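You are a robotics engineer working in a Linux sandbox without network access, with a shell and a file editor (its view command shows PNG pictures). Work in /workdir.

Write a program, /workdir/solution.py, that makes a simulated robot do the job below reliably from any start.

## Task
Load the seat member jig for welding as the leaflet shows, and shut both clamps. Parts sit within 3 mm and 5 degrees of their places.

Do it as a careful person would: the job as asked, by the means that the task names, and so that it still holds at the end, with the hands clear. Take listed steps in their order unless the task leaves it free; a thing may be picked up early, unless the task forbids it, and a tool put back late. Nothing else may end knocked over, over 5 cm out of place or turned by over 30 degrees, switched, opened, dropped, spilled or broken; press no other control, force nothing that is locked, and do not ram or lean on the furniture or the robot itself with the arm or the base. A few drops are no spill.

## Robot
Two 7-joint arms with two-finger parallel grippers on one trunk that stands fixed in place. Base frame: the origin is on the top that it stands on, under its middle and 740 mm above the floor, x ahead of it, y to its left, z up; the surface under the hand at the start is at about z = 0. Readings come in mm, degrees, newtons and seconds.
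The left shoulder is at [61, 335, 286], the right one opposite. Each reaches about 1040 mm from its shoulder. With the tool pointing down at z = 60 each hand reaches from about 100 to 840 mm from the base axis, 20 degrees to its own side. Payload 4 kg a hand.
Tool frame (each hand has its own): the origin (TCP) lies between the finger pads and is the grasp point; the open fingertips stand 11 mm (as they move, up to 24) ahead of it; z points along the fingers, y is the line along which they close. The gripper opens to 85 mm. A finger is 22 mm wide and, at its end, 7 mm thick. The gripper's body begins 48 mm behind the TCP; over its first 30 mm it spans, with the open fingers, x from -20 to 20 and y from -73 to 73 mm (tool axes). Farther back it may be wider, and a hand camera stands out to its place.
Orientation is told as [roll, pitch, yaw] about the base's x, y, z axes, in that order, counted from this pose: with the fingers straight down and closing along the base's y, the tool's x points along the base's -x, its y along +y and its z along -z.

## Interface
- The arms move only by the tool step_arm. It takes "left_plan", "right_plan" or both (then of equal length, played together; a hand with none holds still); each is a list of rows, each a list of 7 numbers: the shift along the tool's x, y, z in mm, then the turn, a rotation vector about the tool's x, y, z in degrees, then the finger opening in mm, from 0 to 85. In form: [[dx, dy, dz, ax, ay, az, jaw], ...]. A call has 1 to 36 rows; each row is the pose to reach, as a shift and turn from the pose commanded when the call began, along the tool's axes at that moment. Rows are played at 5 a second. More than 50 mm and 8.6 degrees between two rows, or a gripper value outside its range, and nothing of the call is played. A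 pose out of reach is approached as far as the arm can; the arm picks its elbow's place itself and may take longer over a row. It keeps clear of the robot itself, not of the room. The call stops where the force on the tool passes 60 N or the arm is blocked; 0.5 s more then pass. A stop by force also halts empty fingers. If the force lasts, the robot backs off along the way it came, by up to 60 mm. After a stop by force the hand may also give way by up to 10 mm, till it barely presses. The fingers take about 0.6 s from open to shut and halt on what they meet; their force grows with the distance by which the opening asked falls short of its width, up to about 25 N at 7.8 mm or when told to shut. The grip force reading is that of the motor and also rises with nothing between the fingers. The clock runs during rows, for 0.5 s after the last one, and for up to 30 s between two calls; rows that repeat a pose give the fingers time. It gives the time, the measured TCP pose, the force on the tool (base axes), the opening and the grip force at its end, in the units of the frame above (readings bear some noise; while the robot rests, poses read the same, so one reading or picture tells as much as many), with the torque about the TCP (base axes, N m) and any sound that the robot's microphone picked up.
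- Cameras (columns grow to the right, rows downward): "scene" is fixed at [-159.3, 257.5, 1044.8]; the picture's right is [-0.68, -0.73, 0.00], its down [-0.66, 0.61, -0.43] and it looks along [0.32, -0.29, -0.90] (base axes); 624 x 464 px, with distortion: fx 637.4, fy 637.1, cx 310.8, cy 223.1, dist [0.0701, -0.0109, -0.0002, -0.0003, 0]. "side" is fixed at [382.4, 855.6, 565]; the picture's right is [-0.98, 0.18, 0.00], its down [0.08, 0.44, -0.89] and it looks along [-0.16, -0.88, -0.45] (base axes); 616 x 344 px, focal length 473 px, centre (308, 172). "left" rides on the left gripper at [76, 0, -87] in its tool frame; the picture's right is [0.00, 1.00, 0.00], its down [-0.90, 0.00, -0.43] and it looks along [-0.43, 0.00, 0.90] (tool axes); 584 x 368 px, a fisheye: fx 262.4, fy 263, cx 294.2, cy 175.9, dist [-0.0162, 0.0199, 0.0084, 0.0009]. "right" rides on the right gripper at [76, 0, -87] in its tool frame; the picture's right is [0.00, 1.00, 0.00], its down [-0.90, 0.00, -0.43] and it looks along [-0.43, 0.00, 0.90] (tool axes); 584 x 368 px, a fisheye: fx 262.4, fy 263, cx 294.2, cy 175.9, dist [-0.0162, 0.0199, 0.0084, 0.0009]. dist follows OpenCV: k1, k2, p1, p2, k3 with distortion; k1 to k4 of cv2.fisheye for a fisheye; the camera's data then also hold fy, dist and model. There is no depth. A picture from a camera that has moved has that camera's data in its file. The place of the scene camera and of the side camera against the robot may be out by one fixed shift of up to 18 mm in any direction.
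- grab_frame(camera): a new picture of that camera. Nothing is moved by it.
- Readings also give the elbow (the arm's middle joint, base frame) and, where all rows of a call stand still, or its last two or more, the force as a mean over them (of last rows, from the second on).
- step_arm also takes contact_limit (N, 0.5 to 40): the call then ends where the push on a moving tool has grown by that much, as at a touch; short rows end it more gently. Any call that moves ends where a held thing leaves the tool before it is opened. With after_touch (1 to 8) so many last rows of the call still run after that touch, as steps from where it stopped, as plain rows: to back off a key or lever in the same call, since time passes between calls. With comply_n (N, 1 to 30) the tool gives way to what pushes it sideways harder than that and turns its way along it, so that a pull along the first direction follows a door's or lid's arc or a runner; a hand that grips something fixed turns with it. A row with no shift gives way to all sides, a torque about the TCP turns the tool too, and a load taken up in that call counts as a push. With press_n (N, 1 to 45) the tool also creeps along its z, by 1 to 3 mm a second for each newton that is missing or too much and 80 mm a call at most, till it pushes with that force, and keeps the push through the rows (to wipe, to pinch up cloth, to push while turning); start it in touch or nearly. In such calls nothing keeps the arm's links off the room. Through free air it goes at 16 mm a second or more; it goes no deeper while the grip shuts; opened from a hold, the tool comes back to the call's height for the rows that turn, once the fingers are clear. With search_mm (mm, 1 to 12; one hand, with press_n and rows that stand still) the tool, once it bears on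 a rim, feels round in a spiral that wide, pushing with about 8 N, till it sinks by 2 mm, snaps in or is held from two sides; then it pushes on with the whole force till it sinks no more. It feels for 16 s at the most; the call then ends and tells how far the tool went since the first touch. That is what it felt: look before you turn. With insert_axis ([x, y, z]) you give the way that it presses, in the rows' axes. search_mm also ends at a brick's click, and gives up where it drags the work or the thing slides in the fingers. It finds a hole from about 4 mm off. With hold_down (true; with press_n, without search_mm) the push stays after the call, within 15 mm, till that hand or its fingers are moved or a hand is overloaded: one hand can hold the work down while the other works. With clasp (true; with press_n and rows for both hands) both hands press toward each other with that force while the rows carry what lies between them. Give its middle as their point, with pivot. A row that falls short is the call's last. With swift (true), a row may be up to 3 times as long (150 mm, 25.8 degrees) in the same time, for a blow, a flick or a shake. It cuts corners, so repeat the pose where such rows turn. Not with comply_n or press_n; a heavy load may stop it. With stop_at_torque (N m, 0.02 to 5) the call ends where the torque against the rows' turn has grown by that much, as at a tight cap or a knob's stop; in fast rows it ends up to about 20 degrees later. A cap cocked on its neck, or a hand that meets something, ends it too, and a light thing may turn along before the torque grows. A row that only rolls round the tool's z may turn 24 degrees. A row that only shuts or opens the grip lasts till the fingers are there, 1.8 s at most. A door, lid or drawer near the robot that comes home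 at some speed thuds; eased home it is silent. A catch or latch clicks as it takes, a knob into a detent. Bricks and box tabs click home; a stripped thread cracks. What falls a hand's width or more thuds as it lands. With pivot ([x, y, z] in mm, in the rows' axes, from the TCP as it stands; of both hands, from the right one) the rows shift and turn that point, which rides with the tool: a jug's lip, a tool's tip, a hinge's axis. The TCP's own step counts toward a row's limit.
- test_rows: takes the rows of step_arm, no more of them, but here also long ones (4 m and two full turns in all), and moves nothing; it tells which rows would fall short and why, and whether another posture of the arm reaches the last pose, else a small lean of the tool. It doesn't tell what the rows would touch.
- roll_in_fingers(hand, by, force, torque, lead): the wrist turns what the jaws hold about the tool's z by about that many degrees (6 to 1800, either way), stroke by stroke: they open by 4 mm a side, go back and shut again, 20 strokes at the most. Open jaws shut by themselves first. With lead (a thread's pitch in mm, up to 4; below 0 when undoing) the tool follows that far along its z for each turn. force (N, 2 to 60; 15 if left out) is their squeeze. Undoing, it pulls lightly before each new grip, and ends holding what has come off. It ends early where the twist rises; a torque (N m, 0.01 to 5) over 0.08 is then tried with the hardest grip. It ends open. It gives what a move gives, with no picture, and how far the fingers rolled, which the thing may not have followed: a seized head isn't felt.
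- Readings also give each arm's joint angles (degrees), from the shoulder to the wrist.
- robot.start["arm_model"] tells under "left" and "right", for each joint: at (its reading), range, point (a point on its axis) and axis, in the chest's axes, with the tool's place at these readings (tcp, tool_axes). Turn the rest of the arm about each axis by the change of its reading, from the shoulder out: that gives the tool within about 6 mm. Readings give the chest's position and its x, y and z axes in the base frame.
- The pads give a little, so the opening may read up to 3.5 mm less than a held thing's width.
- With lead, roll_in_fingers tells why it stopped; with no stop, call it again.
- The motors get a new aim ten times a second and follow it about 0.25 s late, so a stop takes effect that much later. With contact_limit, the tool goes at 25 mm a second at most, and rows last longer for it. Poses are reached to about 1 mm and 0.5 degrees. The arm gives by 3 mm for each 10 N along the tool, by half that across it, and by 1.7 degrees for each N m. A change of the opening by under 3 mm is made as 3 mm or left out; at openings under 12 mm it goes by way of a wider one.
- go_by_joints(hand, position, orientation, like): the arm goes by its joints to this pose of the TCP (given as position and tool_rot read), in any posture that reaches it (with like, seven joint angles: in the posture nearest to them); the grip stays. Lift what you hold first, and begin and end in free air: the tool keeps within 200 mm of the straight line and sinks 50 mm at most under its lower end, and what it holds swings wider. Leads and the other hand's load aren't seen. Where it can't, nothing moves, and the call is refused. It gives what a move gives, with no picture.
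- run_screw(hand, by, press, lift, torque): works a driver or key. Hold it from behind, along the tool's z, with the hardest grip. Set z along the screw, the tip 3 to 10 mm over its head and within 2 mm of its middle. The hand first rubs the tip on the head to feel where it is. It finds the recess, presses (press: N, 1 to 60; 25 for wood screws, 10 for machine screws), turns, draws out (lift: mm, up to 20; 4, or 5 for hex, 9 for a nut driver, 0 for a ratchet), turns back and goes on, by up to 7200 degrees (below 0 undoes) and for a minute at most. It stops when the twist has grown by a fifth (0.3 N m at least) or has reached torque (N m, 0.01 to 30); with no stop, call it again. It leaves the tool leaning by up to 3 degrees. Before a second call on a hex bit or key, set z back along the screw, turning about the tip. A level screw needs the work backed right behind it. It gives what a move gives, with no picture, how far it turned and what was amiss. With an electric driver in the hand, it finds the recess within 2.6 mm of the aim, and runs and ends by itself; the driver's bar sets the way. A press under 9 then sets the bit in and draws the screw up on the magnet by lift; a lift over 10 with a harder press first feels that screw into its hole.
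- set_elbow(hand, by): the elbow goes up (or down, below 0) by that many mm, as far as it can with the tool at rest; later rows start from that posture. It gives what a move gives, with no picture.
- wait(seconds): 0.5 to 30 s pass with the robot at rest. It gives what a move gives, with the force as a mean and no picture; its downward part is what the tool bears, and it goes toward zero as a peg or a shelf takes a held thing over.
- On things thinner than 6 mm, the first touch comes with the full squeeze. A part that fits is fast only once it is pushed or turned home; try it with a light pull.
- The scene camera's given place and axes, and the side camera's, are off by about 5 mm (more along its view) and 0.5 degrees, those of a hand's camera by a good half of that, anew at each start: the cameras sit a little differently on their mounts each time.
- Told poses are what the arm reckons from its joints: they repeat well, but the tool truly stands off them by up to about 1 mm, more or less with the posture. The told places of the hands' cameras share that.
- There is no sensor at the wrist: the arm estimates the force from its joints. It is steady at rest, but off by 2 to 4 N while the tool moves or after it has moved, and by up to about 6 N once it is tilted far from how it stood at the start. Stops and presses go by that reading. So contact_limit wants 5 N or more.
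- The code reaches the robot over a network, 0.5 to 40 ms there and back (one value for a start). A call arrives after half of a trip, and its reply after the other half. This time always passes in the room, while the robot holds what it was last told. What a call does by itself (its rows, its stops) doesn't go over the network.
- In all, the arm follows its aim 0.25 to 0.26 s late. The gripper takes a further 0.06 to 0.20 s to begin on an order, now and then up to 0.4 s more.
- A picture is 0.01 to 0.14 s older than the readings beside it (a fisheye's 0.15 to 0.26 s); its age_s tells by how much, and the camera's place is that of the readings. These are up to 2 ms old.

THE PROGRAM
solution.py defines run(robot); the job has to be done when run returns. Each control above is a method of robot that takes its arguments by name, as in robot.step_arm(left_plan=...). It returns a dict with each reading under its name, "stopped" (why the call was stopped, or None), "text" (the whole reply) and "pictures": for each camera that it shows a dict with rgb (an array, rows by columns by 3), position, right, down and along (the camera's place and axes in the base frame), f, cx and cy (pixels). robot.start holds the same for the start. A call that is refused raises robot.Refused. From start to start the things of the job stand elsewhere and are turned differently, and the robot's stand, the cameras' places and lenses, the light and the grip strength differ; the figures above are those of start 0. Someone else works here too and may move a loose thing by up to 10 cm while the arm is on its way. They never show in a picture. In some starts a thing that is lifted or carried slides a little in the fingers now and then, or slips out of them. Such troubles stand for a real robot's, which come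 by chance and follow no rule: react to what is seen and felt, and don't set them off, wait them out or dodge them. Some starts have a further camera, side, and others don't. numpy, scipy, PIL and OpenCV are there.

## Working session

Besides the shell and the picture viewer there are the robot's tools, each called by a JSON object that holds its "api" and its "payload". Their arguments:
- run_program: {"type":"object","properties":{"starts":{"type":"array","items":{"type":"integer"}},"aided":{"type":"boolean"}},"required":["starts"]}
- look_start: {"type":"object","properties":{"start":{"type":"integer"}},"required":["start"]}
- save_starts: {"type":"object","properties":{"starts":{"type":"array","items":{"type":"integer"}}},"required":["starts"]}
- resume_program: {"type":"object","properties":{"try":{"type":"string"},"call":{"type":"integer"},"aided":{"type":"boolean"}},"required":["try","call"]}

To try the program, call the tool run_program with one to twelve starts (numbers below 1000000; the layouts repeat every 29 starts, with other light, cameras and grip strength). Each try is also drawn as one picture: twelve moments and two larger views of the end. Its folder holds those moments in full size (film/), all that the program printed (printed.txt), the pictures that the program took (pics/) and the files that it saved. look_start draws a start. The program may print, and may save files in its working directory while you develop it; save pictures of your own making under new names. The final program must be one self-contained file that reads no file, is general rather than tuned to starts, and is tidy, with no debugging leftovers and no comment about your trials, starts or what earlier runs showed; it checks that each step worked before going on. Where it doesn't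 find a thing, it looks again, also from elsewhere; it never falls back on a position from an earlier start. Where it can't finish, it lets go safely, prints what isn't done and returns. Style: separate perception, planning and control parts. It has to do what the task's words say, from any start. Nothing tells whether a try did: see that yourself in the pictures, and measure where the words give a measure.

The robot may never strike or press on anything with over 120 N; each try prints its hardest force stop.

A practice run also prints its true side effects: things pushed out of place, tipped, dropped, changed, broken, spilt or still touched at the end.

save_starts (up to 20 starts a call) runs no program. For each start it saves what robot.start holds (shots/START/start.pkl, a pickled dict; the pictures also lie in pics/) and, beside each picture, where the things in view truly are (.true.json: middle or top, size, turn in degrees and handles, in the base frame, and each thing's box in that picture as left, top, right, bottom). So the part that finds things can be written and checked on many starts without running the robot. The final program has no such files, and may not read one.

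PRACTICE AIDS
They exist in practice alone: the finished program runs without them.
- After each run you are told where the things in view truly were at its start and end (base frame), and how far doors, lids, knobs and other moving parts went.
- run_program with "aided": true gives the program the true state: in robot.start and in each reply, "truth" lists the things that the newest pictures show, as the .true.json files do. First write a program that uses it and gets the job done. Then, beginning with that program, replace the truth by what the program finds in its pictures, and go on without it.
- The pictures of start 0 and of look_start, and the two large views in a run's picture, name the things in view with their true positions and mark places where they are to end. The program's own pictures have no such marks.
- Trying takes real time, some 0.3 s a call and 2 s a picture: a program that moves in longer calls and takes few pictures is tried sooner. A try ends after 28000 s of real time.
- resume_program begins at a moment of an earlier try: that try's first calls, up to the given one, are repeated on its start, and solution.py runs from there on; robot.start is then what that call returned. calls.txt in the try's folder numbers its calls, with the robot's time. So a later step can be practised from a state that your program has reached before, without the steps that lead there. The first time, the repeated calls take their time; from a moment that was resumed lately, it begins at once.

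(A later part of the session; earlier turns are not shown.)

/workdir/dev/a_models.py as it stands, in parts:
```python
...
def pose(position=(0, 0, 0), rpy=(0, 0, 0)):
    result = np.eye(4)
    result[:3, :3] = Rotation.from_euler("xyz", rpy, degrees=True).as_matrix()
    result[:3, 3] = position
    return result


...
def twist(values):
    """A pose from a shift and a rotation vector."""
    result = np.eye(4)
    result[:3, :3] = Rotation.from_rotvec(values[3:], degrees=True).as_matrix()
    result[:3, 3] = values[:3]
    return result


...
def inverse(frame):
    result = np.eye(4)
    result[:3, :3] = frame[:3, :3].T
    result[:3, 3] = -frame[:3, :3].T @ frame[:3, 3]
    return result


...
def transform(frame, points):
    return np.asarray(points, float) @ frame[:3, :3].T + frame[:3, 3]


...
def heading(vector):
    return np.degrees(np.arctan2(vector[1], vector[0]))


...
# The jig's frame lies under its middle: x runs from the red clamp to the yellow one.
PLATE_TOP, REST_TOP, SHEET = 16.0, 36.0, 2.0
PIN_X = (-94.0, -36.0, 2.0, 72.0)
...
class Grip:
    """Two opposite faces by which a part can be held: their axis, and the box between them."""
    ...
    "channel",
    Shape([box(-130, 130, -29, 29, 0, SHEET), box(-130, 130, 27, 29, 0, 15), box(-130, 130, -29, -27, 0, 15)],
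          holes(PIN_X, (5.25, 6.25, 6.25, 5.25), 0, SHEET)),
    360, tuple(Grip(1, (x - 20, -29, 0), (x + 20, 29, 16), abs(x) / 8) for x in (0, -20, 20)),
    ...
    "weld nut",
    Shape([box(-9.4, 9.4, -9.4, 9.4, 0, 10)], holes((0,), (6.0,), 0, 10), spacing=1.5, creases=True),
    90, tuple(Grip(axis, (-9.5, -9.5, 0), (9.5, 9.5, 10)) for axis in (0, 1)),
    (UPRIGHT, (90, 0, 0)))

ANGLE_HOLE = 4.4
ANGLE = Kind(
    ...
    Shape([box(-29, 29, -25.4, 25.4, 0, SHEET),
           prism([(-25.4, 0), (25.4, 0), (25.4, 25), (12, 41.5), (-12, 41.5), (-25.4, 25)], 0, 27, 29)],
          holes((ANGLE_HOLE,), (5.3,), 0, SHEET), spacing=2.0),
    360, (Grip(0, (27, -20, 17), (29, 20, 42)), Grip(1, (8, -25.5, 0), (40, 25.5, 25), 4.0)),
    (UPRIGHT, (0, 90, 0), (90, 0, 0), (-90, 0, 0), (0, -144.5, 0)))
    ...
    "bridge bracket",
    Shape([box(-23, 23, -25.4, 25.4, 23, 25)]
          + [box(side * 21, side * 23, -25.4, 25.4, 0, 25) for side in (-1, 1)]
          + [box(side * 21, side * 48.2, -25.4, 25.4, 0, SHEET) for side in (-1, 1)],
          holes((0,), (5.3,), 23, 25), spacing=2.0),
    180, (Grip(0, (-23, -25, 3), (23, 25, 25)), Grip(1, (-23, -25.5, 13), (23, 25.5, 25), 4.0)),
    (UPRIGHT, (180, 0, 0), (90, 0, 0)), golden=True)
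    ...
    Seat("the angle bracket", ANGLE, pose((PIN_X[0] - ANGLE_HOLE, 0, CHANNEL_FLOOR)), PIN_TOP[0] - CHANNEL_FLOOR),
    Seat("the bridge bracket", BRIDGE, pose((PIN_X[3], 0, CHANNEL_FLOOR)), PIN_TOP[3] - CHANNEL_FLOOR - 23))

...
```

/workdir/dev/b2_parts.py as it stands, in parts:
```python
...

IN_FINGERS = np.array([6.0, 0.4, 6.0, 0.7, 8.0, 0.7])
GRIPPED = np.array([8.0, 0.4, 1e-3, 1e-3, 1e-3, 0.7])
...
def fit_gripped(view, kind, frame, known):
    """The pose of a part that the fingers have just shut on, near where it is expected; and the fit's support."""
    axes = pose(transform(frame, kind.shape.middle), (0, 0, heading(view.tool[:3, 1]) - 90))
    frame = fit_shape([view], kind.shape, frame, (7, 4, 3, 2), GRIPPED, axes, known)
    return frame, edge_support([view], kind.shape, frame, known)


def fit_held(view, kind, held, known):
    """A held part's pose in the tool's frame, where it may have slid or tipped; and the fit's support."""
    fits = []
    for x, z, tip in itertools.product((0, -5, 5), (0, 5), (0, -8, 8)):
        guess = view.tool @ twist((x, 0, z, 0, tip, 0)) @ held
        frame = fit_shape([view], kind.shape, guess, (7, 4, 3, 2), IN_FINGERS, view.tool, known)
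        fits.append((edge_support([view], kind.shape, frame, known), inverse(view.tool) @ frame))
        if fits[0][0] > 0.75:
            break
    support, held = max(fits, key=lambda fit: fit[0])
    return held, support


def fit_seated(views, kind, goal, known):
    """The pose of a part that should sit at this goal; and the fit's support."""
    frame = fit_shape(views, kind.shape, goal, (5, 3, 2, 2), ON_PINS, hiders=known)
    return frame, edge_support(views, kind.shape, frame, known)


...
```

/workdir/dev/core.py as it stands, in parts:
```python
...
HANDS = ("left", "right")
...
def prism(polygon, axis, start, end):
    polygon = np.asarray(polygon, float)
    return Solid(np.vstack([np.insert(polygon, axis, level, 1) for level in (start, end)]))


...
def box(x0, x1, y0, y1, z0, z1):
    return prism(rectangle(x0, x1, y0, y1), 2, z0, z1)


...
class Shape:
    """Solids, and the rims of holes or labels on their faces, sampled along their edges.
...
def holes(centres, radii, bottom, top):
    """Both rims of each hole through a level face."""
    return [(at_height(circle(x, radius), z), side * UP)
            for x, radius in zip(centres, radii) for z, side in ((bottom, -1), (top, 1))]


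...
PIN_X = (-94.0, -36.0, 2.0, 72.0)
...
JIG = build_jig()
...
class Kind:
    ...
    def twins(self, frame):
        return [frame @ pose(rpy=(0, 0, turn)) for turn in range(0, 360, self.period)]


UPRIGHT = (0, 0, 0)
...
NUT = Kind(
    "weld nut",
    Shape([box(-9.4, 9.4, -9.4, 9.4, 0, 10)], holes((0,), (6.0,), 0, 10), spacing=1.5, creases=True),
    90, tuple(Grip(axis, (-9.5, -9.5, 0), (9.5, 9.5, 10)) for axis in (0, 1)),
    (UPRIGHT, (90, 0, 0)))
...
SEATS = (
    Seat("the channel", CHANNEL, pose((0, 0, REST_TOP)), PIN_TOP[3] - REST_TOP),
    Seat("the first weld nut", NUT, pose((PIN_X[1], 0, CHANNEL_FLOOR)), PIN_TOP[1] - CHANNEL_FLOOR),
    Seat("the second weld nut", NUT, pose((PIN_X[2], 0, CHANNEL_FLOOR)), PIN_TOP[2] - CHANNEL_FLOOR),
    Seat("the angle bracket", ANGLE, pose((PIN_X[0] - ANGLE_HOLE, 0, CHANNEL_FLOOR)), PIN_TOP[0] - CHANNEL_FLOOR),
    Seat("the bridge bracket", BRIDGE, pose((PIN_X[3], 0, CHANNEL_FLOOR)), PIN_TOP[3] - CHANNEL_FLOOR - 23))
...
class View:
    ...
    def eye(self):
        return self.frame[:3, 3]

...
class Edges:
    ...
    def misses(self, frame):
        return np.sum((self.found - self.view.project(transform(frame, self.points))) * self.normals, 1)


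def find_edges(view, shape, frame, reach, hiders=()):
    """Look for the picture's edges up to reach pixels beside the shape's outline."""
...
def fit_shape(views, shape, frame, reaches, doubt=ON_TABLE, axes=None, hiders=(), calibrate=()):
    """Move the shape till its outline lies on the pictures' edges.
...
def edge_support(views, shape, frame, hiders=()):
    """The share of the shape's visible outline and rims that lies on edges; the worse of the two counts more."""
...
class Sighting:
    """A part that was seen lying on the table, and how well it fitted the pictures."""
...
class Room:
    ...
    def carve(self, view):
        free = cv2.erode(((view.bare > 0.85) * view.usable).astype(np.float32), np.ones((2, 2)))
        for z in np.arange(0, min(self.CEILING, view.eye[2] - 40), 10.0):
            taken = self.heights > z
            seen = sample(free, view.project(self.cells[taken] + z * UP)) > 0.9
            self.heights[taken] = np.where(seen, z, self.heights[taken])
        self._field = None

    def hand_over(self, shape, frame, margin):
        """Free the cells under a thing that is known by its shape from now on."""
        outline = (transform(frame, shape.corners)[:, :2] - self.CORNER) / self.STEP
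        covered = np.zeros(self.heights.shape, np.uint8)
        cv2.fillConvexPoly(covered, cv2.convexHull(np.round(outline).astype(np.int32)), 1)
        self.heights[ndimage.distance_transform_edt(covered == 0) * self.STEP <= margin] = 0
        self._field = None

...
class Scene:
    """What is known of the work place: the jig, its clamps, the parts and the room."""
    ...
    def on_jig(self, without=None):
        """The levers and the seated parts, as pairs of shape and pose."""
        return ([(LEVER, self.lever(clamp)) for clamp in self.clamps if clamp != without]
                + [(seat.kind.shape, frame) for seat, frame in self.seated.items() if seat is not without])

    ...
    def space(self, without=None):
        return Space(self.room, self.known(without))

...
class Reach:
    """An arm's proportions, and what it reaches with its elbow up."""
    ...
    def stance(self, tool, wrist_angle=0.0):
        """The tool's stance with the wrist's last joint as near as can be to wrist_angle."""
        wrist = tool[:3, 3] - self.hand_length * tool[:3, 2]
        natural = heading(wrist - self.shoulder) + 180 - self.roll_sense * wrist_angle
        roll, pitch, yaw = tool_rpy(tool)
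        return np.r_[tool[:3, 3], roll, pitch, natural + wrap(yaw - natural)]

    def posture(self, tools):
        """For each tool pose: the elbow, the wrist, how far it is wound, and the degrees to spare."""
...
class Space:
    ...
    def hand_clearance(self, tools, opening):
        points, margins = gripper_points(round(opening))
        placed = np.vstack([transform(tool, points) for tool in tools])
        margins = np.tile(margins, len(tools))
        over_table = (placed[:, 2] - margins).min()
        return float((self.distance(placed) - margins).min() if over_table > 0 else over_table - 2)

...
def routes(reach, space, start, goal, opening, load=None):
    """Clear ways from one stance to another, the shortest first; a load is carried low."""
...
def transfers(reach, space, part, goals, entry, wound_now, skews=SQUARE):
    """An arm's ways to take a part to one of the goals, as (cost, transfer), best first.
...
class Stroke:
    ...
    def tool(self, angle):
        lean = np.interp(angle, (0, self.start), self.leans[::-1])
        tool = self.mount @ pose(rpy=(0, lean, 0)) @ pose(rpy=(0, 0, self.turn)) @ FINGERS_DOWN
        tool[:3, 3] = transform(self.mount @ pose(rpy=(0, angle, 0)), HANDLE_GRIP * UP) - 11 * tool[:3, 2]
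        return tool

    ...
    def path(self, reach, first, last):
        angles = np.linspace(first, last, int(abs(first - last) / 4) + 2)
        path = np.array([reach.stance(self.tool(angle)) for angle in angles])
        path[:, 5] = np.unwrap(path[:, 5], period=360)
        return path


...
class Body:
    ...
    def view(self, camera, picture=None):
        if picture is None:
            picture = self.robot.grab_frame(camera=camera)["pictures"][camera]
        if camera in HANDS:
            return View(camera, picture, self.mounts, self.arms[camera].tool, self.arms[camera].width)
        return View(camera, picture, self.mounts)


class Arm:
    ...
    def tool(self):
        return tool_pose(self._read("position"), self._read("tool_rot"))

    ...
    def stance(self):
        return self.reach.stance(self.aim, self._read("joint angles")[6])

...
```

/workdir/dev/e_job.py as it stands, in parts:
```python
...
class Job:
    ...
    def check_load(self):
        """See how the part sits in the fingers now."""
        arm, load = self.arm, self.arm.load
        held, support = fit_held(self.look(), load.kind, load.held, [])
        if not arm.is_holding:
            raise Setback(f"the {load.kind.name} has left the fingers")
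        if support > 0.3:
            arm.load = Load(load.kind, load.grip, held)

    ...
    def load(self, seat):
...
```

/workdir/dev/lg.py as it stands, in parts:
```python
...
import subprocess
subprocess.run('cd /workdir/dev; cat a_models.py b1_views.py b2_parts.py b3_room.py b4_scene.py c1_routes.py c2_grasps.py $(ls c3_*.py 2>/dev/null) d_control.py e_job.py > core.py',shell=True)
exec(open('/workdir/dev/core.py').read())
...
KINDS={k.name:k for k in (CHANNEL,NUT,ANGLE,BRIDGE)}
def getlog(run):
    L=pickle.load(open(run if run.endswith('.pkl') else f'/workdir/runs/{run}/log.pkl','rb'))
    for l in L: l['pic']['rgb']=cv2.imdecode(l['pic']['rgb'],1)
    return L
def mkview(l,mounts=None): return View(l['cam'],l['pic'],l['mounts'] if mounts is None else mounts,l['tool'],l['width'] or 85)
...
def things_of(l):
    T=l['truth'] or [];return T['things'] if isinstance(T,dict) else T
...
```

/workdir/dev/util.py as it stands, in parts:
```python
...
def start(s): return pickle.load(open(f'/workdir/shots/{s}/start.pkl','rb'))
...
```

View /workdir/pics/a.png

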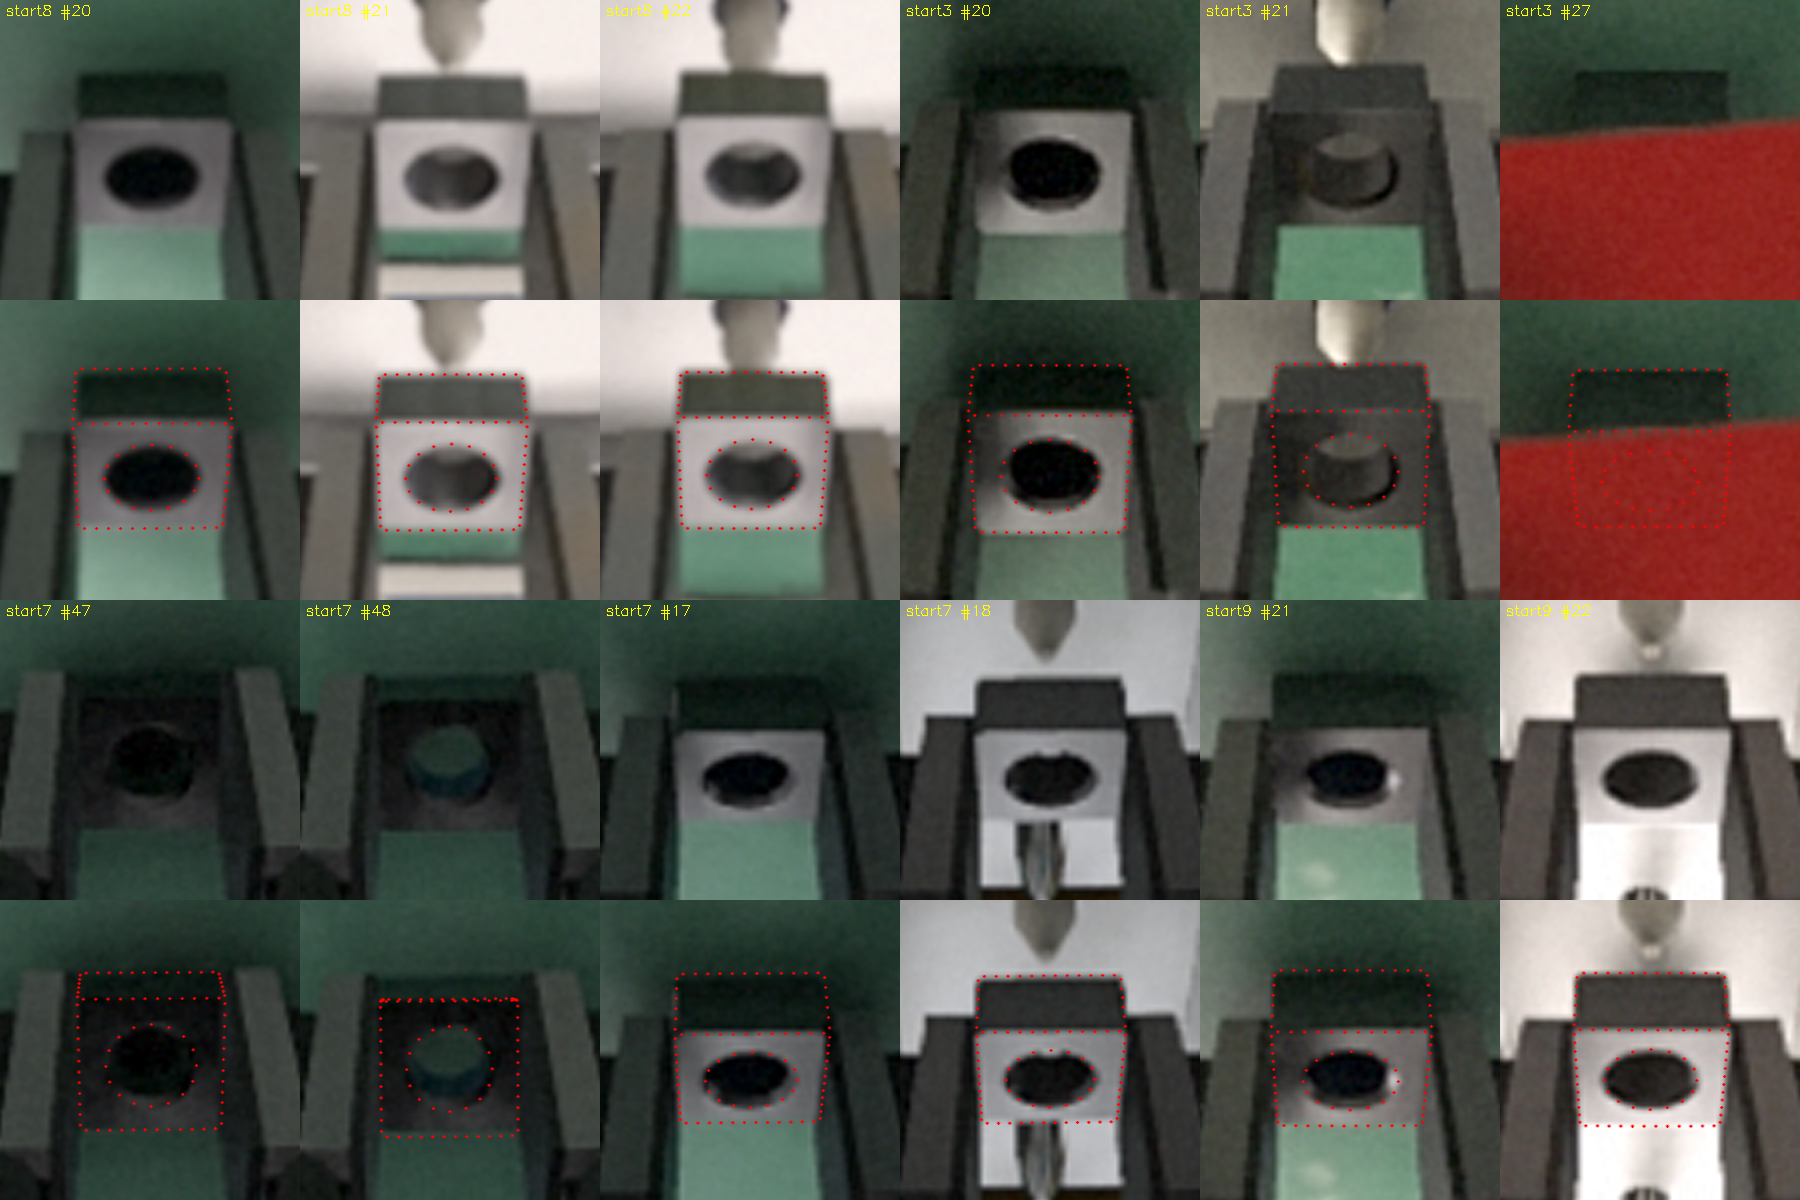

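```bash
cd /workdir; cat > dev/t11.py <<'E'
import sys;sys.path.insert(0,'dev')
from lg import *
import glob
D=[]
for r in sorted(glob.glob('runs/012_*')):
    L=getlog(r[5:])
    for n,l in enumerate(L):
        if l.get('kind')=='weld nut' and ('expected' in l or l['tag'].endswith('take')): D.append((r[9:],n,mkview(l),l['seen'],'expected' in l))
print(len(D))
def nut(a,h,r): return Shape([box(-a,a,-a,a,0,h)], holes((0,), (r,), 0, h), spacing=1.5, creases=True)
def score(a,h,r,close):
    sh=nut(a,h,r);S=[]
    for _,_,v,f,c in D:
        if c!=close: continue
        f=fit_shape([v],sh,f,(3,2,2));e=find_edges(v,sh,f,2.5);m=e.misses(f)
        S.append([np.mean((e.weights*np.exp(-(m/.6)**2))[g]) for g in (e.is_rim,~e.is_rim)])
    return np.mean(S,0).round(3)
for close in (True,False):
    print('close',close)
    for h in (8.5,9,9.5,10): print(h,[tuple(score(a,h,5.8,close)[1:].tolist()) for a in (9.0,9.2,9.35,9.5,9.65)])
    print([(r,float(score(9.4,9.3,r,close)[0])) for r in (5.3,5.5,5.7,5.9,6.1,6.3)])
E
python dev/t11.py
```

```text
39
close True
8.5 [(0.453,), (0.481,), (0.523,), (0.577,), (0.613,)]
9 [(0.518,), (0.548,), (0.61,), (0.644,), (0.663,)]
9.5 [(0.489,), (0.56,), (0.593,), (0.593,), (0.554,)]
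10 [(0.522,), (0.55,), (0.523,), (0.491,), (0.468,)]
[(5.3, 0.385), (5.5, 0.424), (5.7, 0.443), (5.9, 0.463), (6.1, 0.429), (6.3, 0.389)]
close False
8.5 [(0.467,), (0.574,), (0.645,), (0.665,), (0.624,)]
9 [(0.471,), (0.595,), (0.653,), (0.643,), (0.58,)]
9.5 [(0.487,), (0.597,), (0.629,), (0.598,), (0.531,)]
10 [(0.5,), (0.586,), (0.592,), (0.557,), (0.482,)]
[(5.3, 0.418), (5.5, 0.385), (5.7, 0.336), (5.9, 0.276), (6.1, 0.238), (6.3, 0.202)]
```

```bash
cd /workdir; cat > dev/t12.py <<'E'
import sys;sys.path.insert(0,'dev')
from lg import *
import glob
D={}
for r in sorted(glob.glob('runs/01[12]_*')):
    L=getlog(r[5:])
    for n,l in enumerate(L):
        if 'seen' in l and ('expected' in l or l['tag'].endswith('take')): D.setdefault(l['kind'],[]).append((mkview(l),l['seen']))
def channel(L,W,H,t,r1,r2): return Shape([box(-L, L, -W, W, 0, t), box(-L, L, W-t, W, 0, H), box(-L, L, -W, -W+t, 0, H)],holes(PIN_X, (r1,r2,r2,r1), 0, t))
def angle(L,W,H,t,h,w,x,r): return Shape([box(-L, L, -W, W, 0, t),prism([(-W, 0), (W, 0), (W, h), (w, H), (-w, H), (-W, h)], 0, L-t, L)],holes((x,), (r,), 0, t), spacing=2.0)
def bridge(L,W,H,t,a,r): return Shape([box(-a, a, -W, W, H-t, H)]+ [box(s * (a-t), s * a, -W, W, 0, H) for s in (-1, 1)]+ [box(s * (a-t), s * L, -W, W, 0, t) for s in (-1, 1)],holes((0,), (r,), H-t, H), spacing=2.0)
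for name,mk,p in (('channel',channel,[130,29,15,2,5.25,6.25]),('angle bracket',angle,[29,25.4,41.5,2,25,12,4.4,5.3]),('bridge bracket',bridge,[48.2,25.4,25,2,23,5.3])):
    def score(p):
        sh=mk(*p);S=[]
        for v,f in D[name]:
            f=fit_shape([v],sh,f,(3,2));e=find_edges(v,sh,f,2.5);m=e.misses(f);S.append(np.mean(e.weights*np.exp(-(m/.6)**2)))
        return np.mean(S)
    p=np.array(p,float);best=score(p);print(name,len(D[name]),round(best,3))
    for step in (.6,.3,.3,.15):
        for i in range(len(p)):
            for d in (step,-step):
                while True:
                    q=p.copy();q[i]+=d;s=score(q)
                    if s>best+2e-4: p,best=q,s
                    else: break
    print(p,round(best,3))
E
time python dev/t12.py; grep -h "set_jaws" runs/012*/printed.txt | grep take | sed 's/.* w //' | sort -n | uniq -c | tr '\n' ' '
```

```text
channel 14 0.697
[130.6   29.    15.6    2.9    5.4    6.25] 0.808
angle bracket 15 0.632
[29.   25.4  41.5   2.75 23.05 11.55  4.1   5.6 ] 0.744
bridge bracket 11 0.545
[48.2  25.7  24.1   2.3  23.75  5.45] 0.624
      1 2.6        2 2.8        1 3.0        2 3.1        1 18.6        8 18.8        4 18.9        3 19.2        2 19.4        2 47.9        2 48.0        1 50.8        1 50.9        3 58.0        3 58.1  
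real	0m19.859s
user	0m19.465s
sys	0m0.586s
```

```bash
cd /workdir/dev; python - <<'E'
def sub(f,a,b):
    s=open(f).read();assert a in s,(f,a);open(f,'w').write(s.replace(a,b,1))
f='a_models.py'
sub(f,'16.0, 36.0, 2.0','16.0, 36.0, 2.7')
sub(f,'''    Shape([box(-130, 130, -29, 29, 0, SHEET), box(-130, 130, 27, 29, 0, 15), box(-130, 130, -29, -27, 0, 15)],
          holes(PIN_X, (5.25, 6.25, 6.25, 5.25), 0, SHEET)),''','''    Shape([box(-130.3, 130.3, -29, 29, 0, SHEET)]
          + [box(-130.3, 130.3, side * (29 - SHEET), side * 29, 0, 15.7) for side in (-1, 1)],
          holes(PIN_X, (5.4, 6.25, 6.25, 5.4), 0, SHEET)),''')
sub(f,'Shape([box(-9.4, 9.4, -9.4, 9.4, 0, 10)], holes((0,), (6.0,), 0, 10)','Shape([box(-9.5, 9.5, -9.5, 9.5, 0, 9)], holes((0,), (5.6,), 0, 9)')
sub(f,'(9.5, 9.5, 10))','(9.5, 9.5, 9))')
sub(f,'ANGLE_HOLE = 4.4','ANGLE_HOLE = 4.1')
sub(f,'''prism([(-25.4, 0), (25.4, 0), (25.4, 25), (12, 41.5), (-12, 41.5), (-25.4, 25)], 0, 27, 29)],
          holes((ANGLE_HOLE,), (5.3,)''','''prism([(-25.4, 0), (25.4, 0), (25.4, 23.2), (11.6, 41.6), (-11.6, 41.6), (-25.4, 23.2)], 0, 29 - SHEET, 29)],
          holes((ANGLE_HOLE,), (5.5,)''')
sub(f,'Grip(0, (27, -20, 17), (29, 20, 42)), Grip(1, (8, -25.5, 0), (40, 25.5, 25), 4.0)','Grip(0, (29 - SHEET, -20, 17), (29, 20, 42)), Grip(1, (8, -25.5, 0), (40, 25.5, 23), 4.0)')
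sub(f,'''    Shape([box(-23, 23, -25.4, 25.4, 23, 25)]
          + [box(side * 21, side * 23, -25.4, 25.4, 0, 25) for side in (-1, 1)]
          + [box(side * 21, side * 48.2, -25.4, 25.4, 0, SHEET) for side in (-1, 1)],
          holes((0,), (5.3,), 23, 25), spacing=2.0),
    180, (Grip(0, (-23, -25, 3), (23, 25, 25)), Grip(1, (-23, -25.5, 13), (23, 25.5, 25), 4.0)),''','''    Shape([box(-23.9, 23.9, -25.5, 25.5, 22, 24.5)]
          + [box(side * 21.4, side * 23.9, -25.5, 25.5, 0, 24.5) for side in (-1, 1)]
          + [box(side * 21.4, side * 48.2, -25.5, 25.5, 0, 2.5) for side in (-1, 1)],
          holes((0,), (5.4,), 22, 24.5), spacing=2.0),
    180, (Grip(0, (-24, -25, 3), (24, 25, 25)), Grip(1, (-24, -25.5, 13), (24, 25.5, 25), 4.0)),''')
sub(f,'CHANNEL_FLOOR - 23)','CHANNEL_FLOOR - 22)')
s=open('b2_parts.py').read()
a=s.index('def fit_held');b=s.index('def fit_seated')
s=s[:a]+'''def fit_held(view, kind, held):
    """A held part's pose in the tool's frame, where it may have slid down or tipped; and the fit's support."""
    axes = pose(transform(view.tool, (0, 0, 17)), (0, 0, heading(view.tool[:3, 1]) - 90))
    fits = []
    for drop, tip in itertools.product((0, 4, 8, -4), (0, -8, 8)):
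        guess = axes @ twist((0, 0, -drop, 0, tip, 0)) @ inverse(axes) @ view.tool @ held
        frame = fit_shape([view], kind.shape, guess, (6, 4, 3, 2), IN_FINGERS, axes)
        fits.append((edge_support([view], kind.shape, frame) - 0.04 * np.count_nonzero((drop, tip)), frame))
    support, frame = max(fits, key=lambda fit: fit[0])
    return inverse(view.tool) @ frame, support


'''+s[b:]
s=s.replace('IN_FINGERS = np.array([6.0, 0.4, 6.0, 0.7, 8.0, 0.7])','IN_FINGERS = np.array([0.5, 0.4, 4.0, 0.7, 2.0, 0.7])')
open('b2_parts.py','w').write(s)
sub('e_job.py','load.kind, load.held, [])','load.kind, load.held)')
E
cd ..; cat > dev/t13.py <<'E'
import sys;sys.path.insert(0,'dev')
from lg import *
import glob
def err(l,kind,f):
    m=transform(f,kind.shape.middle);T=[t for t in things_of(l) if kind.name in t['name']]
    t=min(T,key=lambda t:np.linalg.norm(m-t['centre']));d=np.array(t['centre'])-m;h=heading(l['tool'][:3,1])-90
    return pose(rpy=(0,0,-h))[:3,:3]@d,t['tilt']
for r in sorted(sum((glob.glob(f'runs/{a}*') for a in sys.argv[1:]),[])):
    L=getlog(r[5:])
    for n,l in enumerate(L):
        if 'expected' in l:
            k=KINDS[l['kind']];f,s0=fit_gripped(mkview(l),k,l['expected'],[]);held=inverse(l['tool'])@f;e0=err(l,k,f)[0]
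        if 'held1' in l:
            k=KINDS[l['kind']];h,s=fit_held(mkview(l),k,held);f=l['tool']@h
            print(r[9:],n,k.name[:5],'grip',e0.round(1),round(s0,2),'nochange',err(l,k,l['tool']@held)[0].round(1),'fit',err(l,k,f)[0].round(1),'tilt',round(np.degrees(np.arccos(f[2,2]))),err(l,k,f)[1],round(s,2));held=h
E
python dev/t13.py 012
```

```text
start3 14 chann grip [-0.8 -0.7  0.1] 0.92 nochange [-0.9 -0.6 -0.2] fit [-0.7 -0.5  0.4] tilt 0 0 0.92
start3 21 weld  grip [-1.3 -0.   0.5] 0.59 nochange [-1.6  0.4  0.3] fit [-1.6  0.4  1. ] tilt 0 0 0.61
start3 28 weld  grip [-0.6  0.2  0.5] 0.37 nochange [-0.9 -0.1  0.7] fit [-2.3 -0.1  0.5] tilt 7 0 0.59
start3 32 angle grip [-0.7 -0.2  0.2] 0.86 nochange [-0.5 -1.2  0.5] fit [-0.6 -1.   0.2] tilt 0 0 0.79
start3 36 bridg grip [-1.7 -0.9  0.7] 0.8 nochange [-1.3 -0.3  0.2] fit [-0.9 -0.3 -0.2] tilt 0 0 0.8
start5 14 chann grip [-0.4  0.4  0.1] 0.93 nochange [-0.2  0.3 -0.3] fit [-0.1  0.1 -1.1] tilt 0 0 0.71
start5 18 weld  grip [-0.5  0.1  0.5] 0.47 nochange [-0.3 -0.3 -0.3] fit [-0.4 -0.3 -0.4] tilt 1 0 0.61
start5 22 weld  grip [-0.3 -0.1  0.5] 0.49 nochange [-0.2  0.  -0.2] fit [-0.3 -0.1 -0.4] tilt 1 1 0.73
start5 30 angle grip [-2.1 -0.3  0.2] 0.84 nochange [-1.3 -0.4  0.1] fit [-1.2 -0.6 -0.9] tilt 1 0 0.78
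start5 34 bridg grip [-1.2 -0.5  0.7] 0.83 nochange [-1.9 -0.4  0.7] fit [-1.4 -0.2 -0.1] tilt 0 0 0.83
start6 14 chann grip [-0.4 -0.4  0.1] 0.92 nochange [-0.3 -0.7  0.7] fit [-0.2 -1.   0.5] tilt 0 0 0.91
start6 18 weld  grip [-0.9  0.1  0.5] 0.7 nochange [-1.3 -0.7  0.4] fit [-1.2 -0.7  0.7] tilt 0 0 0.63
start6 22 weld  grip [-1.5 -0.7  0.5] 0.67 nochange [-1.6 -0.4  0.4] fit [-1.6 -0.4  0.1] tilt 1 0 0.59
start6 29 angle grip [-0.4 -0.7  0.2] 0.92 nochange [-0.8 -1.2  0.3] fit [-0.5 -1.   0.7] tilt 2 0 0.69
start6 34 angle grip [-0.   0.   0.2] 0.86 nochange [-0.3 -0.3 -0.1] fit [-0.5 -0.4  0.1] tilt 0 0 0.84
start6 38 bridg grip [-1.9 -1.1  0.7] 0.63 nochange [-1.2 -0.2  0.1] fit [-0.8 -0.5  0.7] tilt 1 0 0.85
start7 14 chann grip [-0.2 -0.4  0.1] 0.89 nochange [-0.   0.1  0.6] fit [-0.1 -0.   0.8] tilt 0 0 0.79
start7 18 weld  grip [-0.6  0.8  0.5] 0.52 nochange [-0.7  0.7 -0.2] fit [-0.7  0.7 -0.2] tilt 1 0 0.76
start7 24 weld  grip [ 0.2 -0.6  0.5] 0.52 nochange [ 0.4 -0.7  0.3] fit [ 0.4 -0.7  0.5] tilt 0 0 0.62
start7 33 weld  grip [-1.1 -0.6  0.5] 0.54 nochange [-0.4  0.1  1.1] fit [-0.5  0.3  0.9] tilt 0 0 0.5
start7 38 weld  grip [-0.  -0.3  0.5] 0.62 nochange [-0.5  0.5  0.4] fit [-0.5  0.5  0.1] tilt 0 0 0.64
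start7 43 weld  grip [-1.1 -0.1  0.5] 0.6 nochange [-1.9 -0.2 -0. ] fit [-1.9 -0.2  0.1] tilt 1 0 0.54
start7 48 weld  grip [-0.5  0.2  0.5] 0.65 nochange [-0.1 -0.2  0.1] fit [-0.1 -0.2 -0.7] tilt 0 0 0.56
start7 53 weld  grip [-0.9  0.2  0.5] 0.73 nochange [-0.8  0.5  0. ] fit [-0.9  0.5 -0.1] tilt 0 0 0.57
start8 17 chann grip [0.6 0.5 0.1] 0.91 nochange [0.5 0.8 0.4] fit [0.4 0.9 0.1] tilt 0 0 0.9
start8 21 weld  grip [-0.9  0.1  0.5] 0.75 nochange [-1.3 -0.4 -0. ] fit [-1.4 -0.4 -0.4] tilt 1 0 0.82
start8 22 weld  grip [-0.9  0.1  0.5] 0.75 nochange [-1.9 -0.5  0.3] fit [-2.1 -0.6  0.3] tilt 3 4 0.8
start8 23 weld  grip [-0.9  0.1  0.5] 0.75 nochange [-2.  -0.3  0.3] fit [-2.2 -0.3  0.8] tilt 4 6 0.79
start8 24 weld  grip [-0.9  0.1  0.5] 0.75 nochange [-1.8 -0.1  0.3] fit [-1.9 -0.3  0.2] tilt 3 6 0.91
start8 32 weld  grip [-0.6 -0.4  0.5] 0.56 nochange [-1.4  0.   0.9] fit [-1.4 -0.   1.3] tilt 1 0 0.5
start8 36 weld  grip [-2.1  0.4  0.5] 0.41 nochange [-2.3  0.5  0.3] fit [-2.3  0.5  0.8] tilt 1 0 0.59
start8 40 angle grip [-0.6  0.   0.2] 0.73 nochange [ 0.2 -0.4 -0.3] fit [ 0.1 -0.2 -1.1] tilt 0 0 0.51
start8 44 bridg grip [-2.8  0.8  0.7] 0.81 nochange [-1.9  1.8  1. ] fit [-1.7  1.4  0.3] tilt 0 0 0.84
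start9 14 chann grip [-0.6 -1.   0.1] 0.89 nochange [-0.5  0.6 -0.6] fit [-0.2  0.3 -0.2] tilt 0 0 0.75
start9 18 weld  grip [-0.4  0.5  0.5] 0.78 nochange [0.3 0.3 0.4] fit [ 1.   0.3 -1.3] tilt 7 0 0.68
start9 22 weld  grip [-1.  -0.5  0.5] 0.59 nochange [-1.  -0.7  0.4] fit [-1.  -0.7  0.4] tilt 0 0 0.83
start9 26 angle grip [-1.6 -1.3  0.2] 0.55 nochange [-0.5  0.1  0.3] fit [-0.  -0.2  0.2] tilt 1 0 0.76
start9 30 bridg grip [-0.9 -0.4  0.8] 0.72 nochange [-0.2 -0.6  0.8] fit [-0.3 -0.7  1.3] tilt 0 0 0.69
```

```bash
cd /workdir; grep -h "confirm weld" runs/012_start{3,8}/printed.txt; python dev/lg.py 012_start3 1 16 23 26 27 40 41;  cp pics/a.png pics/b.png; python dev/lg.py 012_start8 1 27 29 30 34 45 46; python -c "
import cv2,numpy as np
cv2.imwrite('/workdir/pics/a.png',np.vstack([cv2.imread('/workdir/pics/b.png'),cv2.imread('/workdir/pics/a.png')]))"; grep "shut/" runs/012_start6/printed.txt | head -8 | cut -c1-200;  grep -n "unreach" runs/012_start7/printed.txt | head -3; grep -B3 -A2 "fell short" runs/012_start3/printed.txt | cut -c1-200
```

```text
  #16 confirm weld nut [-0.1 -0.9 -0.   0.  -0.   0.1] 0.28
  #19 confirm weld nut [-0.  -0.3 -0.   0.   0.  -1.6] 0.71
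  #23 confirm weld nut [-0.9 -5.4 -0.  -0.  -0.  -3.4] 0.37
  #26 confirm weld nut [-0.3 -0.1 -0.  -0.   0.   0.7] 0.46
  #19 confirm weld nut [ 0.5 -0.3 -0.   0.  -0.   1.9] 0.48
  #27 confirm weld nut [ 1.   1.  -0.  -0.  -0.   0.5] 0.38
  #30 confirm weld nut [ 0.4 -0.1 -0.  -0.   0.  -1.8] 0.5
  #34 confirm weld nut [ 0.7  0.5 -0.   0.  -0.  -2.2] 0.45
  t=382 shut/swing/pull/line_to left ['contact_limit'] [263.7 242.7  70.3] [   0.   -10.1 -135. ] F [0.8 0.1 1.1] w 42.5 
  t=383 shut/swing/pull/set_jaws left [] [263.9 242.5  70.2] [   0.  -10. -135.] F [ 1.2 -0.5  0.9] w 16.1 
  t=387 shut/swing/pull left ['contact_limit'] [281.  259.7 139.4] [   0.   -11.  -135.3] F [ -9.3 -14.9  13.9] w 16.1 
  t=389 shut/swing/pull/set_jaws left [] [281.3 260.  139.8] [   0.   -10.9 -135.3] F [-0.6 -0.8 -1.2] w 42.5 
  t=438 shut/swing/pull/line_to left ['contact_limit'] [276.4 255.3 126.6] [   0.2    0.1 -134.9] F [ 2.3 -0.5 -0.4] w 42.5 
  t=440 shut/swing/pull/set_jaws left [] [276.6 255.1 126.7] [   0.2    0.1 -135. ] F [ 2.5 -1.2  0.4] w 15.5 
  t=441 shut/swing/pull left ['contact_limit'] [284.6 263.2 134. ] [   0.2   -0.1 -135. ] F [ 2.7  0.8 -8.8] w 15.5 
  t=443 shut/swing/pull left ['contact_limit'] [294.3 272.7 139.3] [   0.3    0.1 -134.8] F [  8.    8.5 -11.2] w 15.5 
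30:  unreachable load/rearrange/<genexpr>/move/approach right [392.  31.  26.   0.   0. 270.]
31:  unreachable load/rearrange/<genexpr>/move/approach right [393.  32.  26.   0.   0. 180.]
32:  unreachable load/rearrange/<genexpr>/move/approach right [391.  31.  26.   0.   0. 240.]
  t=282 load/<genexpr>/move/deliver/line_to left ['contact_limit'] [484.3 466.9  66.7] [ -0.2  12.  135.2] F [-0.1  0.2  5.3] w 47.9 
  t=284 load/<genexpr>/move/deliver/set_jaws left [] [484.3 466.9  66.6] [ -0.1  12.  135.2] F [ 0.2  1.2 -0.3] w 53.1 
  #37 seated bridge bracket [ 0.4  1.1  0.6  1.5 -2.   0.1] 0.56 TRUE true-est [0.6 0.8 0.5] tilt 0
the left hand was stopped on its way: the arm fell short
  #38 lever [94.2  0.7] [('red', 95.0), ('yel', 95.0)]
  t=347 shut/swing/pull/line_to right ['contact_limit'] [261.  239.3  71.3] [  -0.2   10.  -135. ] F [-0.6 -0.7  0.1] w 42.2 
```

View /workdir/pics/a.png

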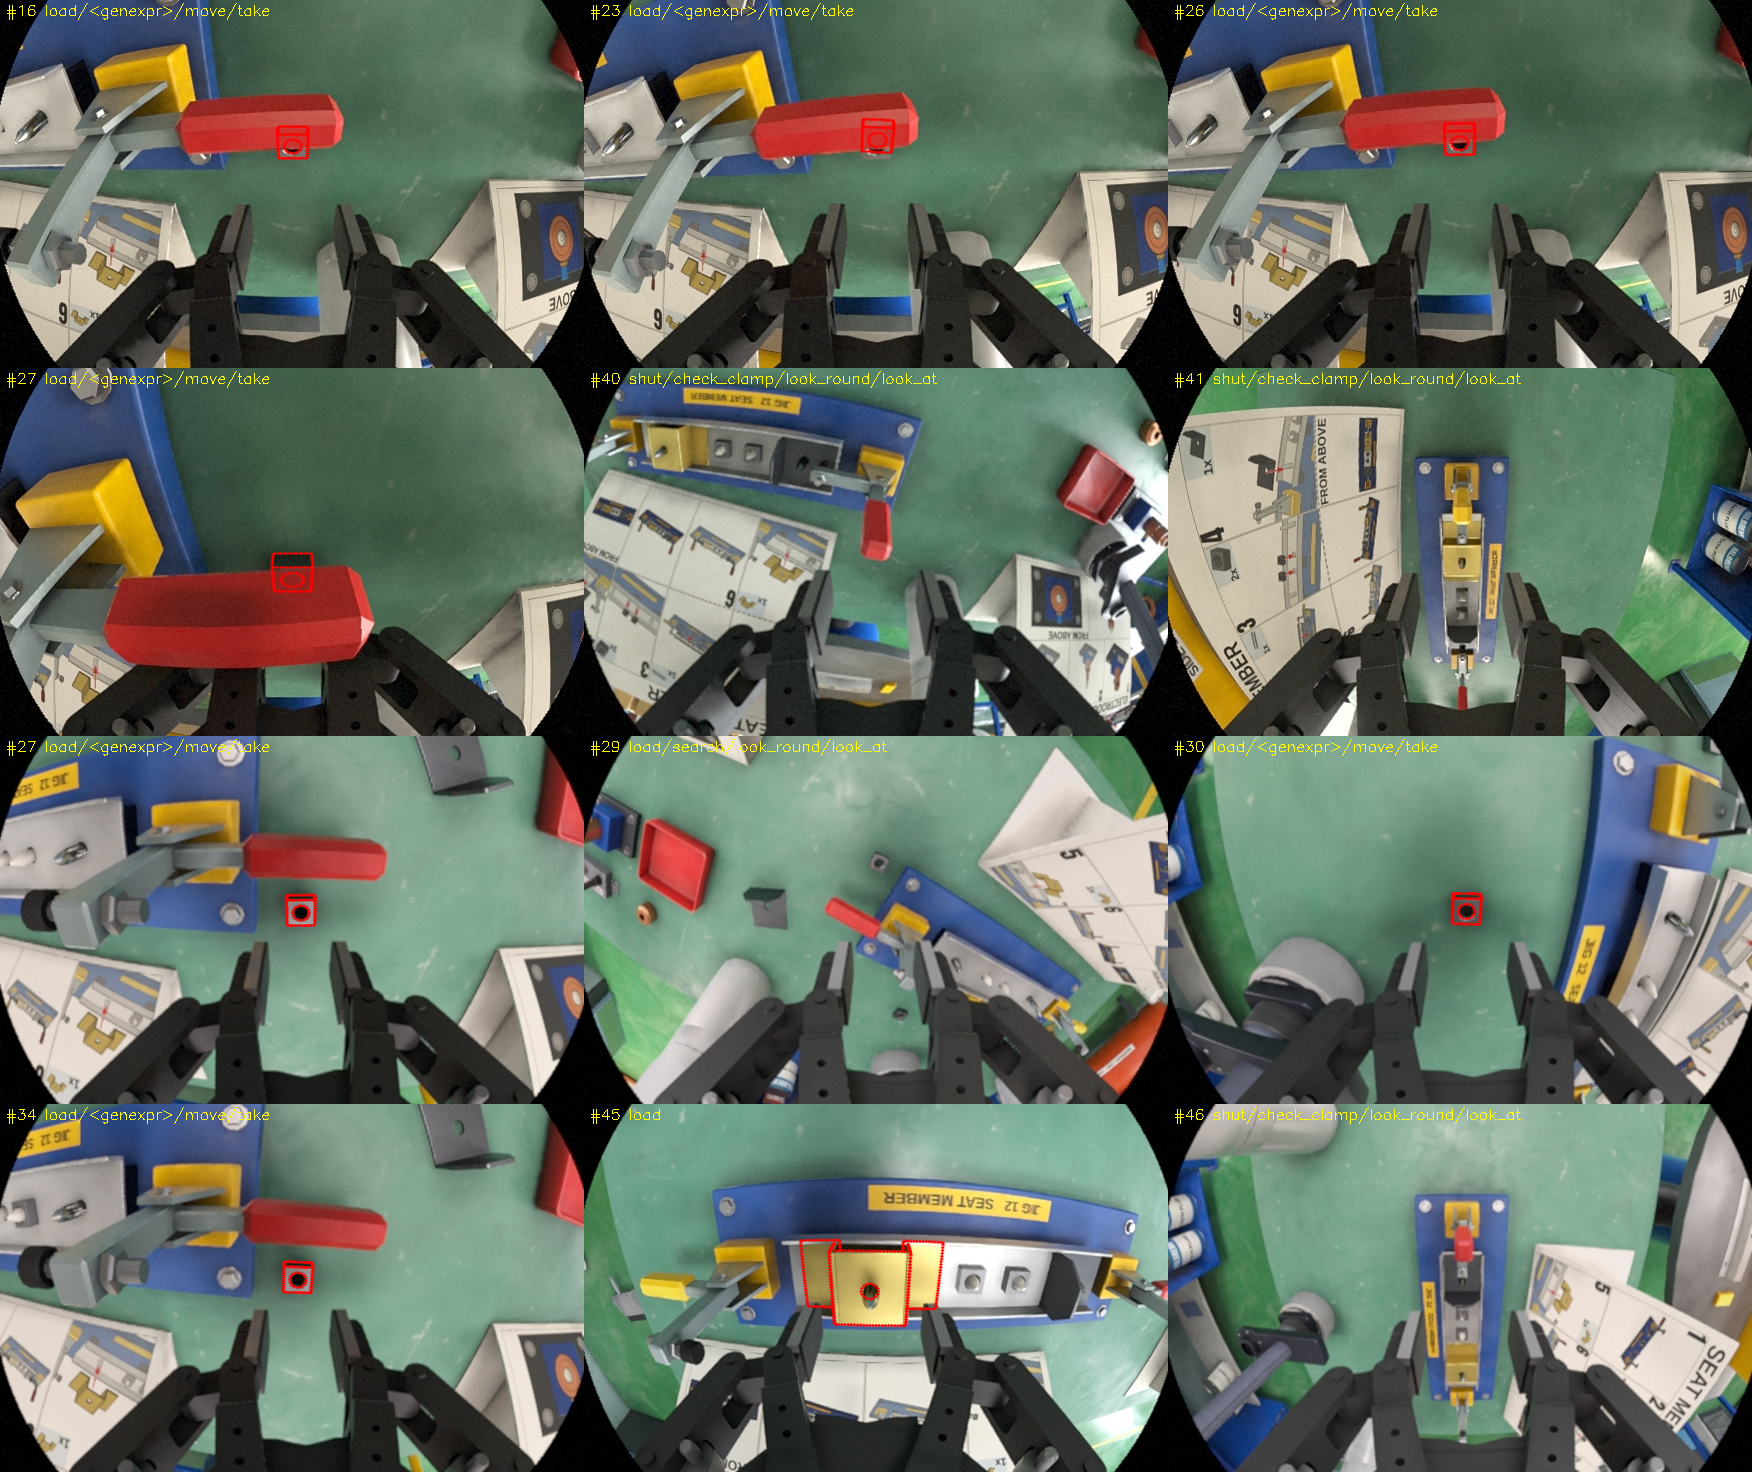

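```bash
cd /workdir; cat >> dev/lg.py <<'E'
def rebuild(L,n,s):
    l=L[n];sc=Scene(np.array(L[0]['pic']['position']));sc.jig=l['jig'];sc.clamps=l['clamps']
    rooms=[x['room'] for x in L[:n+1] if x.get('room') is not None]
    if rooms: sc.room.heights=rooms[-1].astype(float)
    else:
        for x in L[:n]:
            if 'survey' in x['tag'] or 'find_jig' in x['tag']: sc.room.carve(mkview(x,l['mounts']))
        for shape, frame in [(JIG, sc.jig), (Shape(sc.trunk.solids[:3]), np.eye(4))] + sc.on_jig(): sc.room.hand_over(shape, frame, 15)
        for x in L[:n+1]:
            for k,f in x['loose'] or []: sc.room.hand_over(KINDS[k].shape,f,15)
    sc.loose=[Sighting(KINDS[k],UPRIGHT,f,1) for k,f in l['loose']];sc.seated={st:l['seated'][st.name] for st in SEATS if st.name in l['seated']}
    st=start(s%29);return sc,{h:Reach(st,h) for h in HANDS}
E
cat > dev/t14.py <<'E'
import sys;sys.path.insert(0,'dev')
from lg import *
L=getlog('012_start7');sc,R=rebuild(L,20,7);part=[p for p in sc.loose if p.kind is NUT][0];print(part.middle,L[19]['tag'],L[20]['tag'])
sc.seated[SEATS[1]]=sc.jig@SEATS[1].place
r=R['left'];sp=sc.space(part);t=time.time()
for c,tr in itertools.islice(transfers(r,sp,part,NUT.twins(sc.jig@SEATS[2].place),SEATS[2].entry,0),3):
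    print(round(c,1),r.stance(tr.pick),r.stance(tr.above),time.time()-t)
    w=next(routes(r,sc.space(),r.stance(L[19]['tool']),r.stance(tr.hover),tr.gap),None);print(w,time.time()-t)
    w=next(routes(r,sp,r.stance(tr.lifted),r.stance(tr.above),19,tr.load),None);print(w,time.time()-t)
print(r.stance(L[19]['tool']),r.posture(L[19]['tool'][None]),sc.space().hand_clearance([L[19]['tool']],41))
h=sc.room.heights;im=cv2.applyColorMap((h/280*255).astype(np.uint8),cv2.COLORMAP_JET);cv2.imwrite('pics/a.png',cv2.resize(im.transpose(1,0,2)[::-1,::-1],None,fx=3,fy=3,interpolation=0))
E
python dev/t14.py; grep -c . runs/012_start7/calls.txt; sed -n 95,135p runs/012_start7/calls.txt | tr '\n' ';'; sed -n 8,20p runs/012_start7/printed.txt | cut -c1-180
```

```text
[389.24  27.61   4.5 ] load load/rearrange/<genexpr>/move/approach/calibrate
5.2 [388.86  25.73  27.95  -0.   -12.    78.57] [437.2  414.06  98.37   0.   -12.   134.97] 1.0838007926940918
None 8.494119644165039
None 16.604250192642212
5.4 [389.32  27.96  29.71  -0.    -6.    78.57] [435.59 415.68 100.12   0.    -6.   134.97] 16.719074964523315
None 24.55570340156555
None 33.088217973709106
5.5 [388.86  25.73  27.95   0.    12.   258.57] [437.2  414.06  98.37  -0.    12.   314.97] 33.116973876953125
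None 40.68393898010254
None 48.517329454422
[413.5 392.2 117.1   0.1 -15.5 225.1] (array([[267.55, 391.15, 646.92]]), array([[471.5 , 451.17, 415.34]]), array([-22.85]), array([36.48])) 17.0
346
95 215.0 s step_arm;96 225.8 s test_rows;97 230.1 s step_arm;98 235.1 s step_arm;99 236.1 s wait;100 236.1 s grab_frame;101 236.2 s test_rows;102 240.6 s step_arm;103 241.6 s wait;104 241.6 s grab_frame;105 243.9 s test_rows;106 246.4 s step_arm;107 248.1 s step_arm;108 252.1 s step_arm;109 253.1 s wait;110 253.1 s grab_frame;111 253.9 s step_arm;112 257.2 s step_arm;113 258.6 s step_arm;114 259.6 s wait;115 259.6 s grab_frame;116 261.0 s step_arm;117 263.1 s step_arm;118 263.2 s test_rows;119 264.7 s step_arm;120 265.7 s wait;121 265.8 s grab_frame;122 267.2 s step_arm;123 268.8 s step_arm;124 269.9 s step_arm;125 271.6 s step_arm;126 271.7 s test_rows;127 273.6 s step_arm;128 275.4 s set_elbow;129 276.4 s wait;130 276.4 s grab_frame;131 276.5 s test_rows;132 282.1 s step_arm;133 284.1 s set_elbow;134 285.1 s wait;135 285.2 s grab_frame;  t=142 load/<genexpr>/move/deliver/set_jaws left [] [434.4 413.7  57.6] [-0.1 -0.1 45.1] F [-0.9  1.1 -3.7] w 65.6 
  #15 seated channel [-0.1  0.   0.3  0.1 -0.4  0.2] 0.85 TRUE true-est [ 0.6 -0.   0.5] tilt 0
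  #16 confirm weld nut [ 0.7  0.4 -0.  -0.   0.  -0. ] 0.72
  t=162 load/<genexpr>/move/take/set_jaws left [] [505.7 127.1  28.1] [   0.3  -18.1 -131.3] F [-0.9 -0.4 -1.4] w 19.2 
  #17 gripped weld nut [-0.2  0.1 -0.  -0.   0.  -0. ] 0.68 true-est [ 0.5 -0.7  0. ] tilt 0
  #18 held weld nut change [-1.4 -0.   3.5  0.  -2.8 -0. ] support 0.79 true-est [2.9 1.9 2. ] tilt 0
  t=173 load/<genexpr>/move/deliver/line_to left ['contact_limit'] [413.3 392.4  94.4] [   0.3  -15.5 -135. ] F [-2.7 -0.9 -0.7] w 19.2 
  t=176 load/<genexpr>/move/deliver/line_to left ['contact_limit'] [411.  390.2  66.8] [   0.3  -16.1 -135. ] F [-5.1 -3.4  0.6] w 19.2 
  t=177 load/<genexpr>/move/deliver/set_jaws left [] [410.9 390.3  66.8] [   0.3  -16.2 -134.9] F [-1.9  0.6 -0.7] w 26.4 
  #19 seated weld nut [ 0.2 -0.2 -0.3  0.1  0.2 -0.3] 0.89 TRUE true-est [ 1.  -0.6 -0. ] tilt 0
  #22 confirm weld nut [ 0.8 -1.5 -0.   0.   0.  -0.6] 0.52
  t=259 load/rearrange/<genexpr>/move/take/set_jaws right [] [391.2  29.7  26.4] [   0.     0.  -102.1] F [1.2 1.1 0.3] w 18.8 
  #23 gripped weld nut [-0.4  0.1  0.  -0.  -0.  -0. ] 0.37 true-est [-0.7 -0.8  0. ] tilt 0
```

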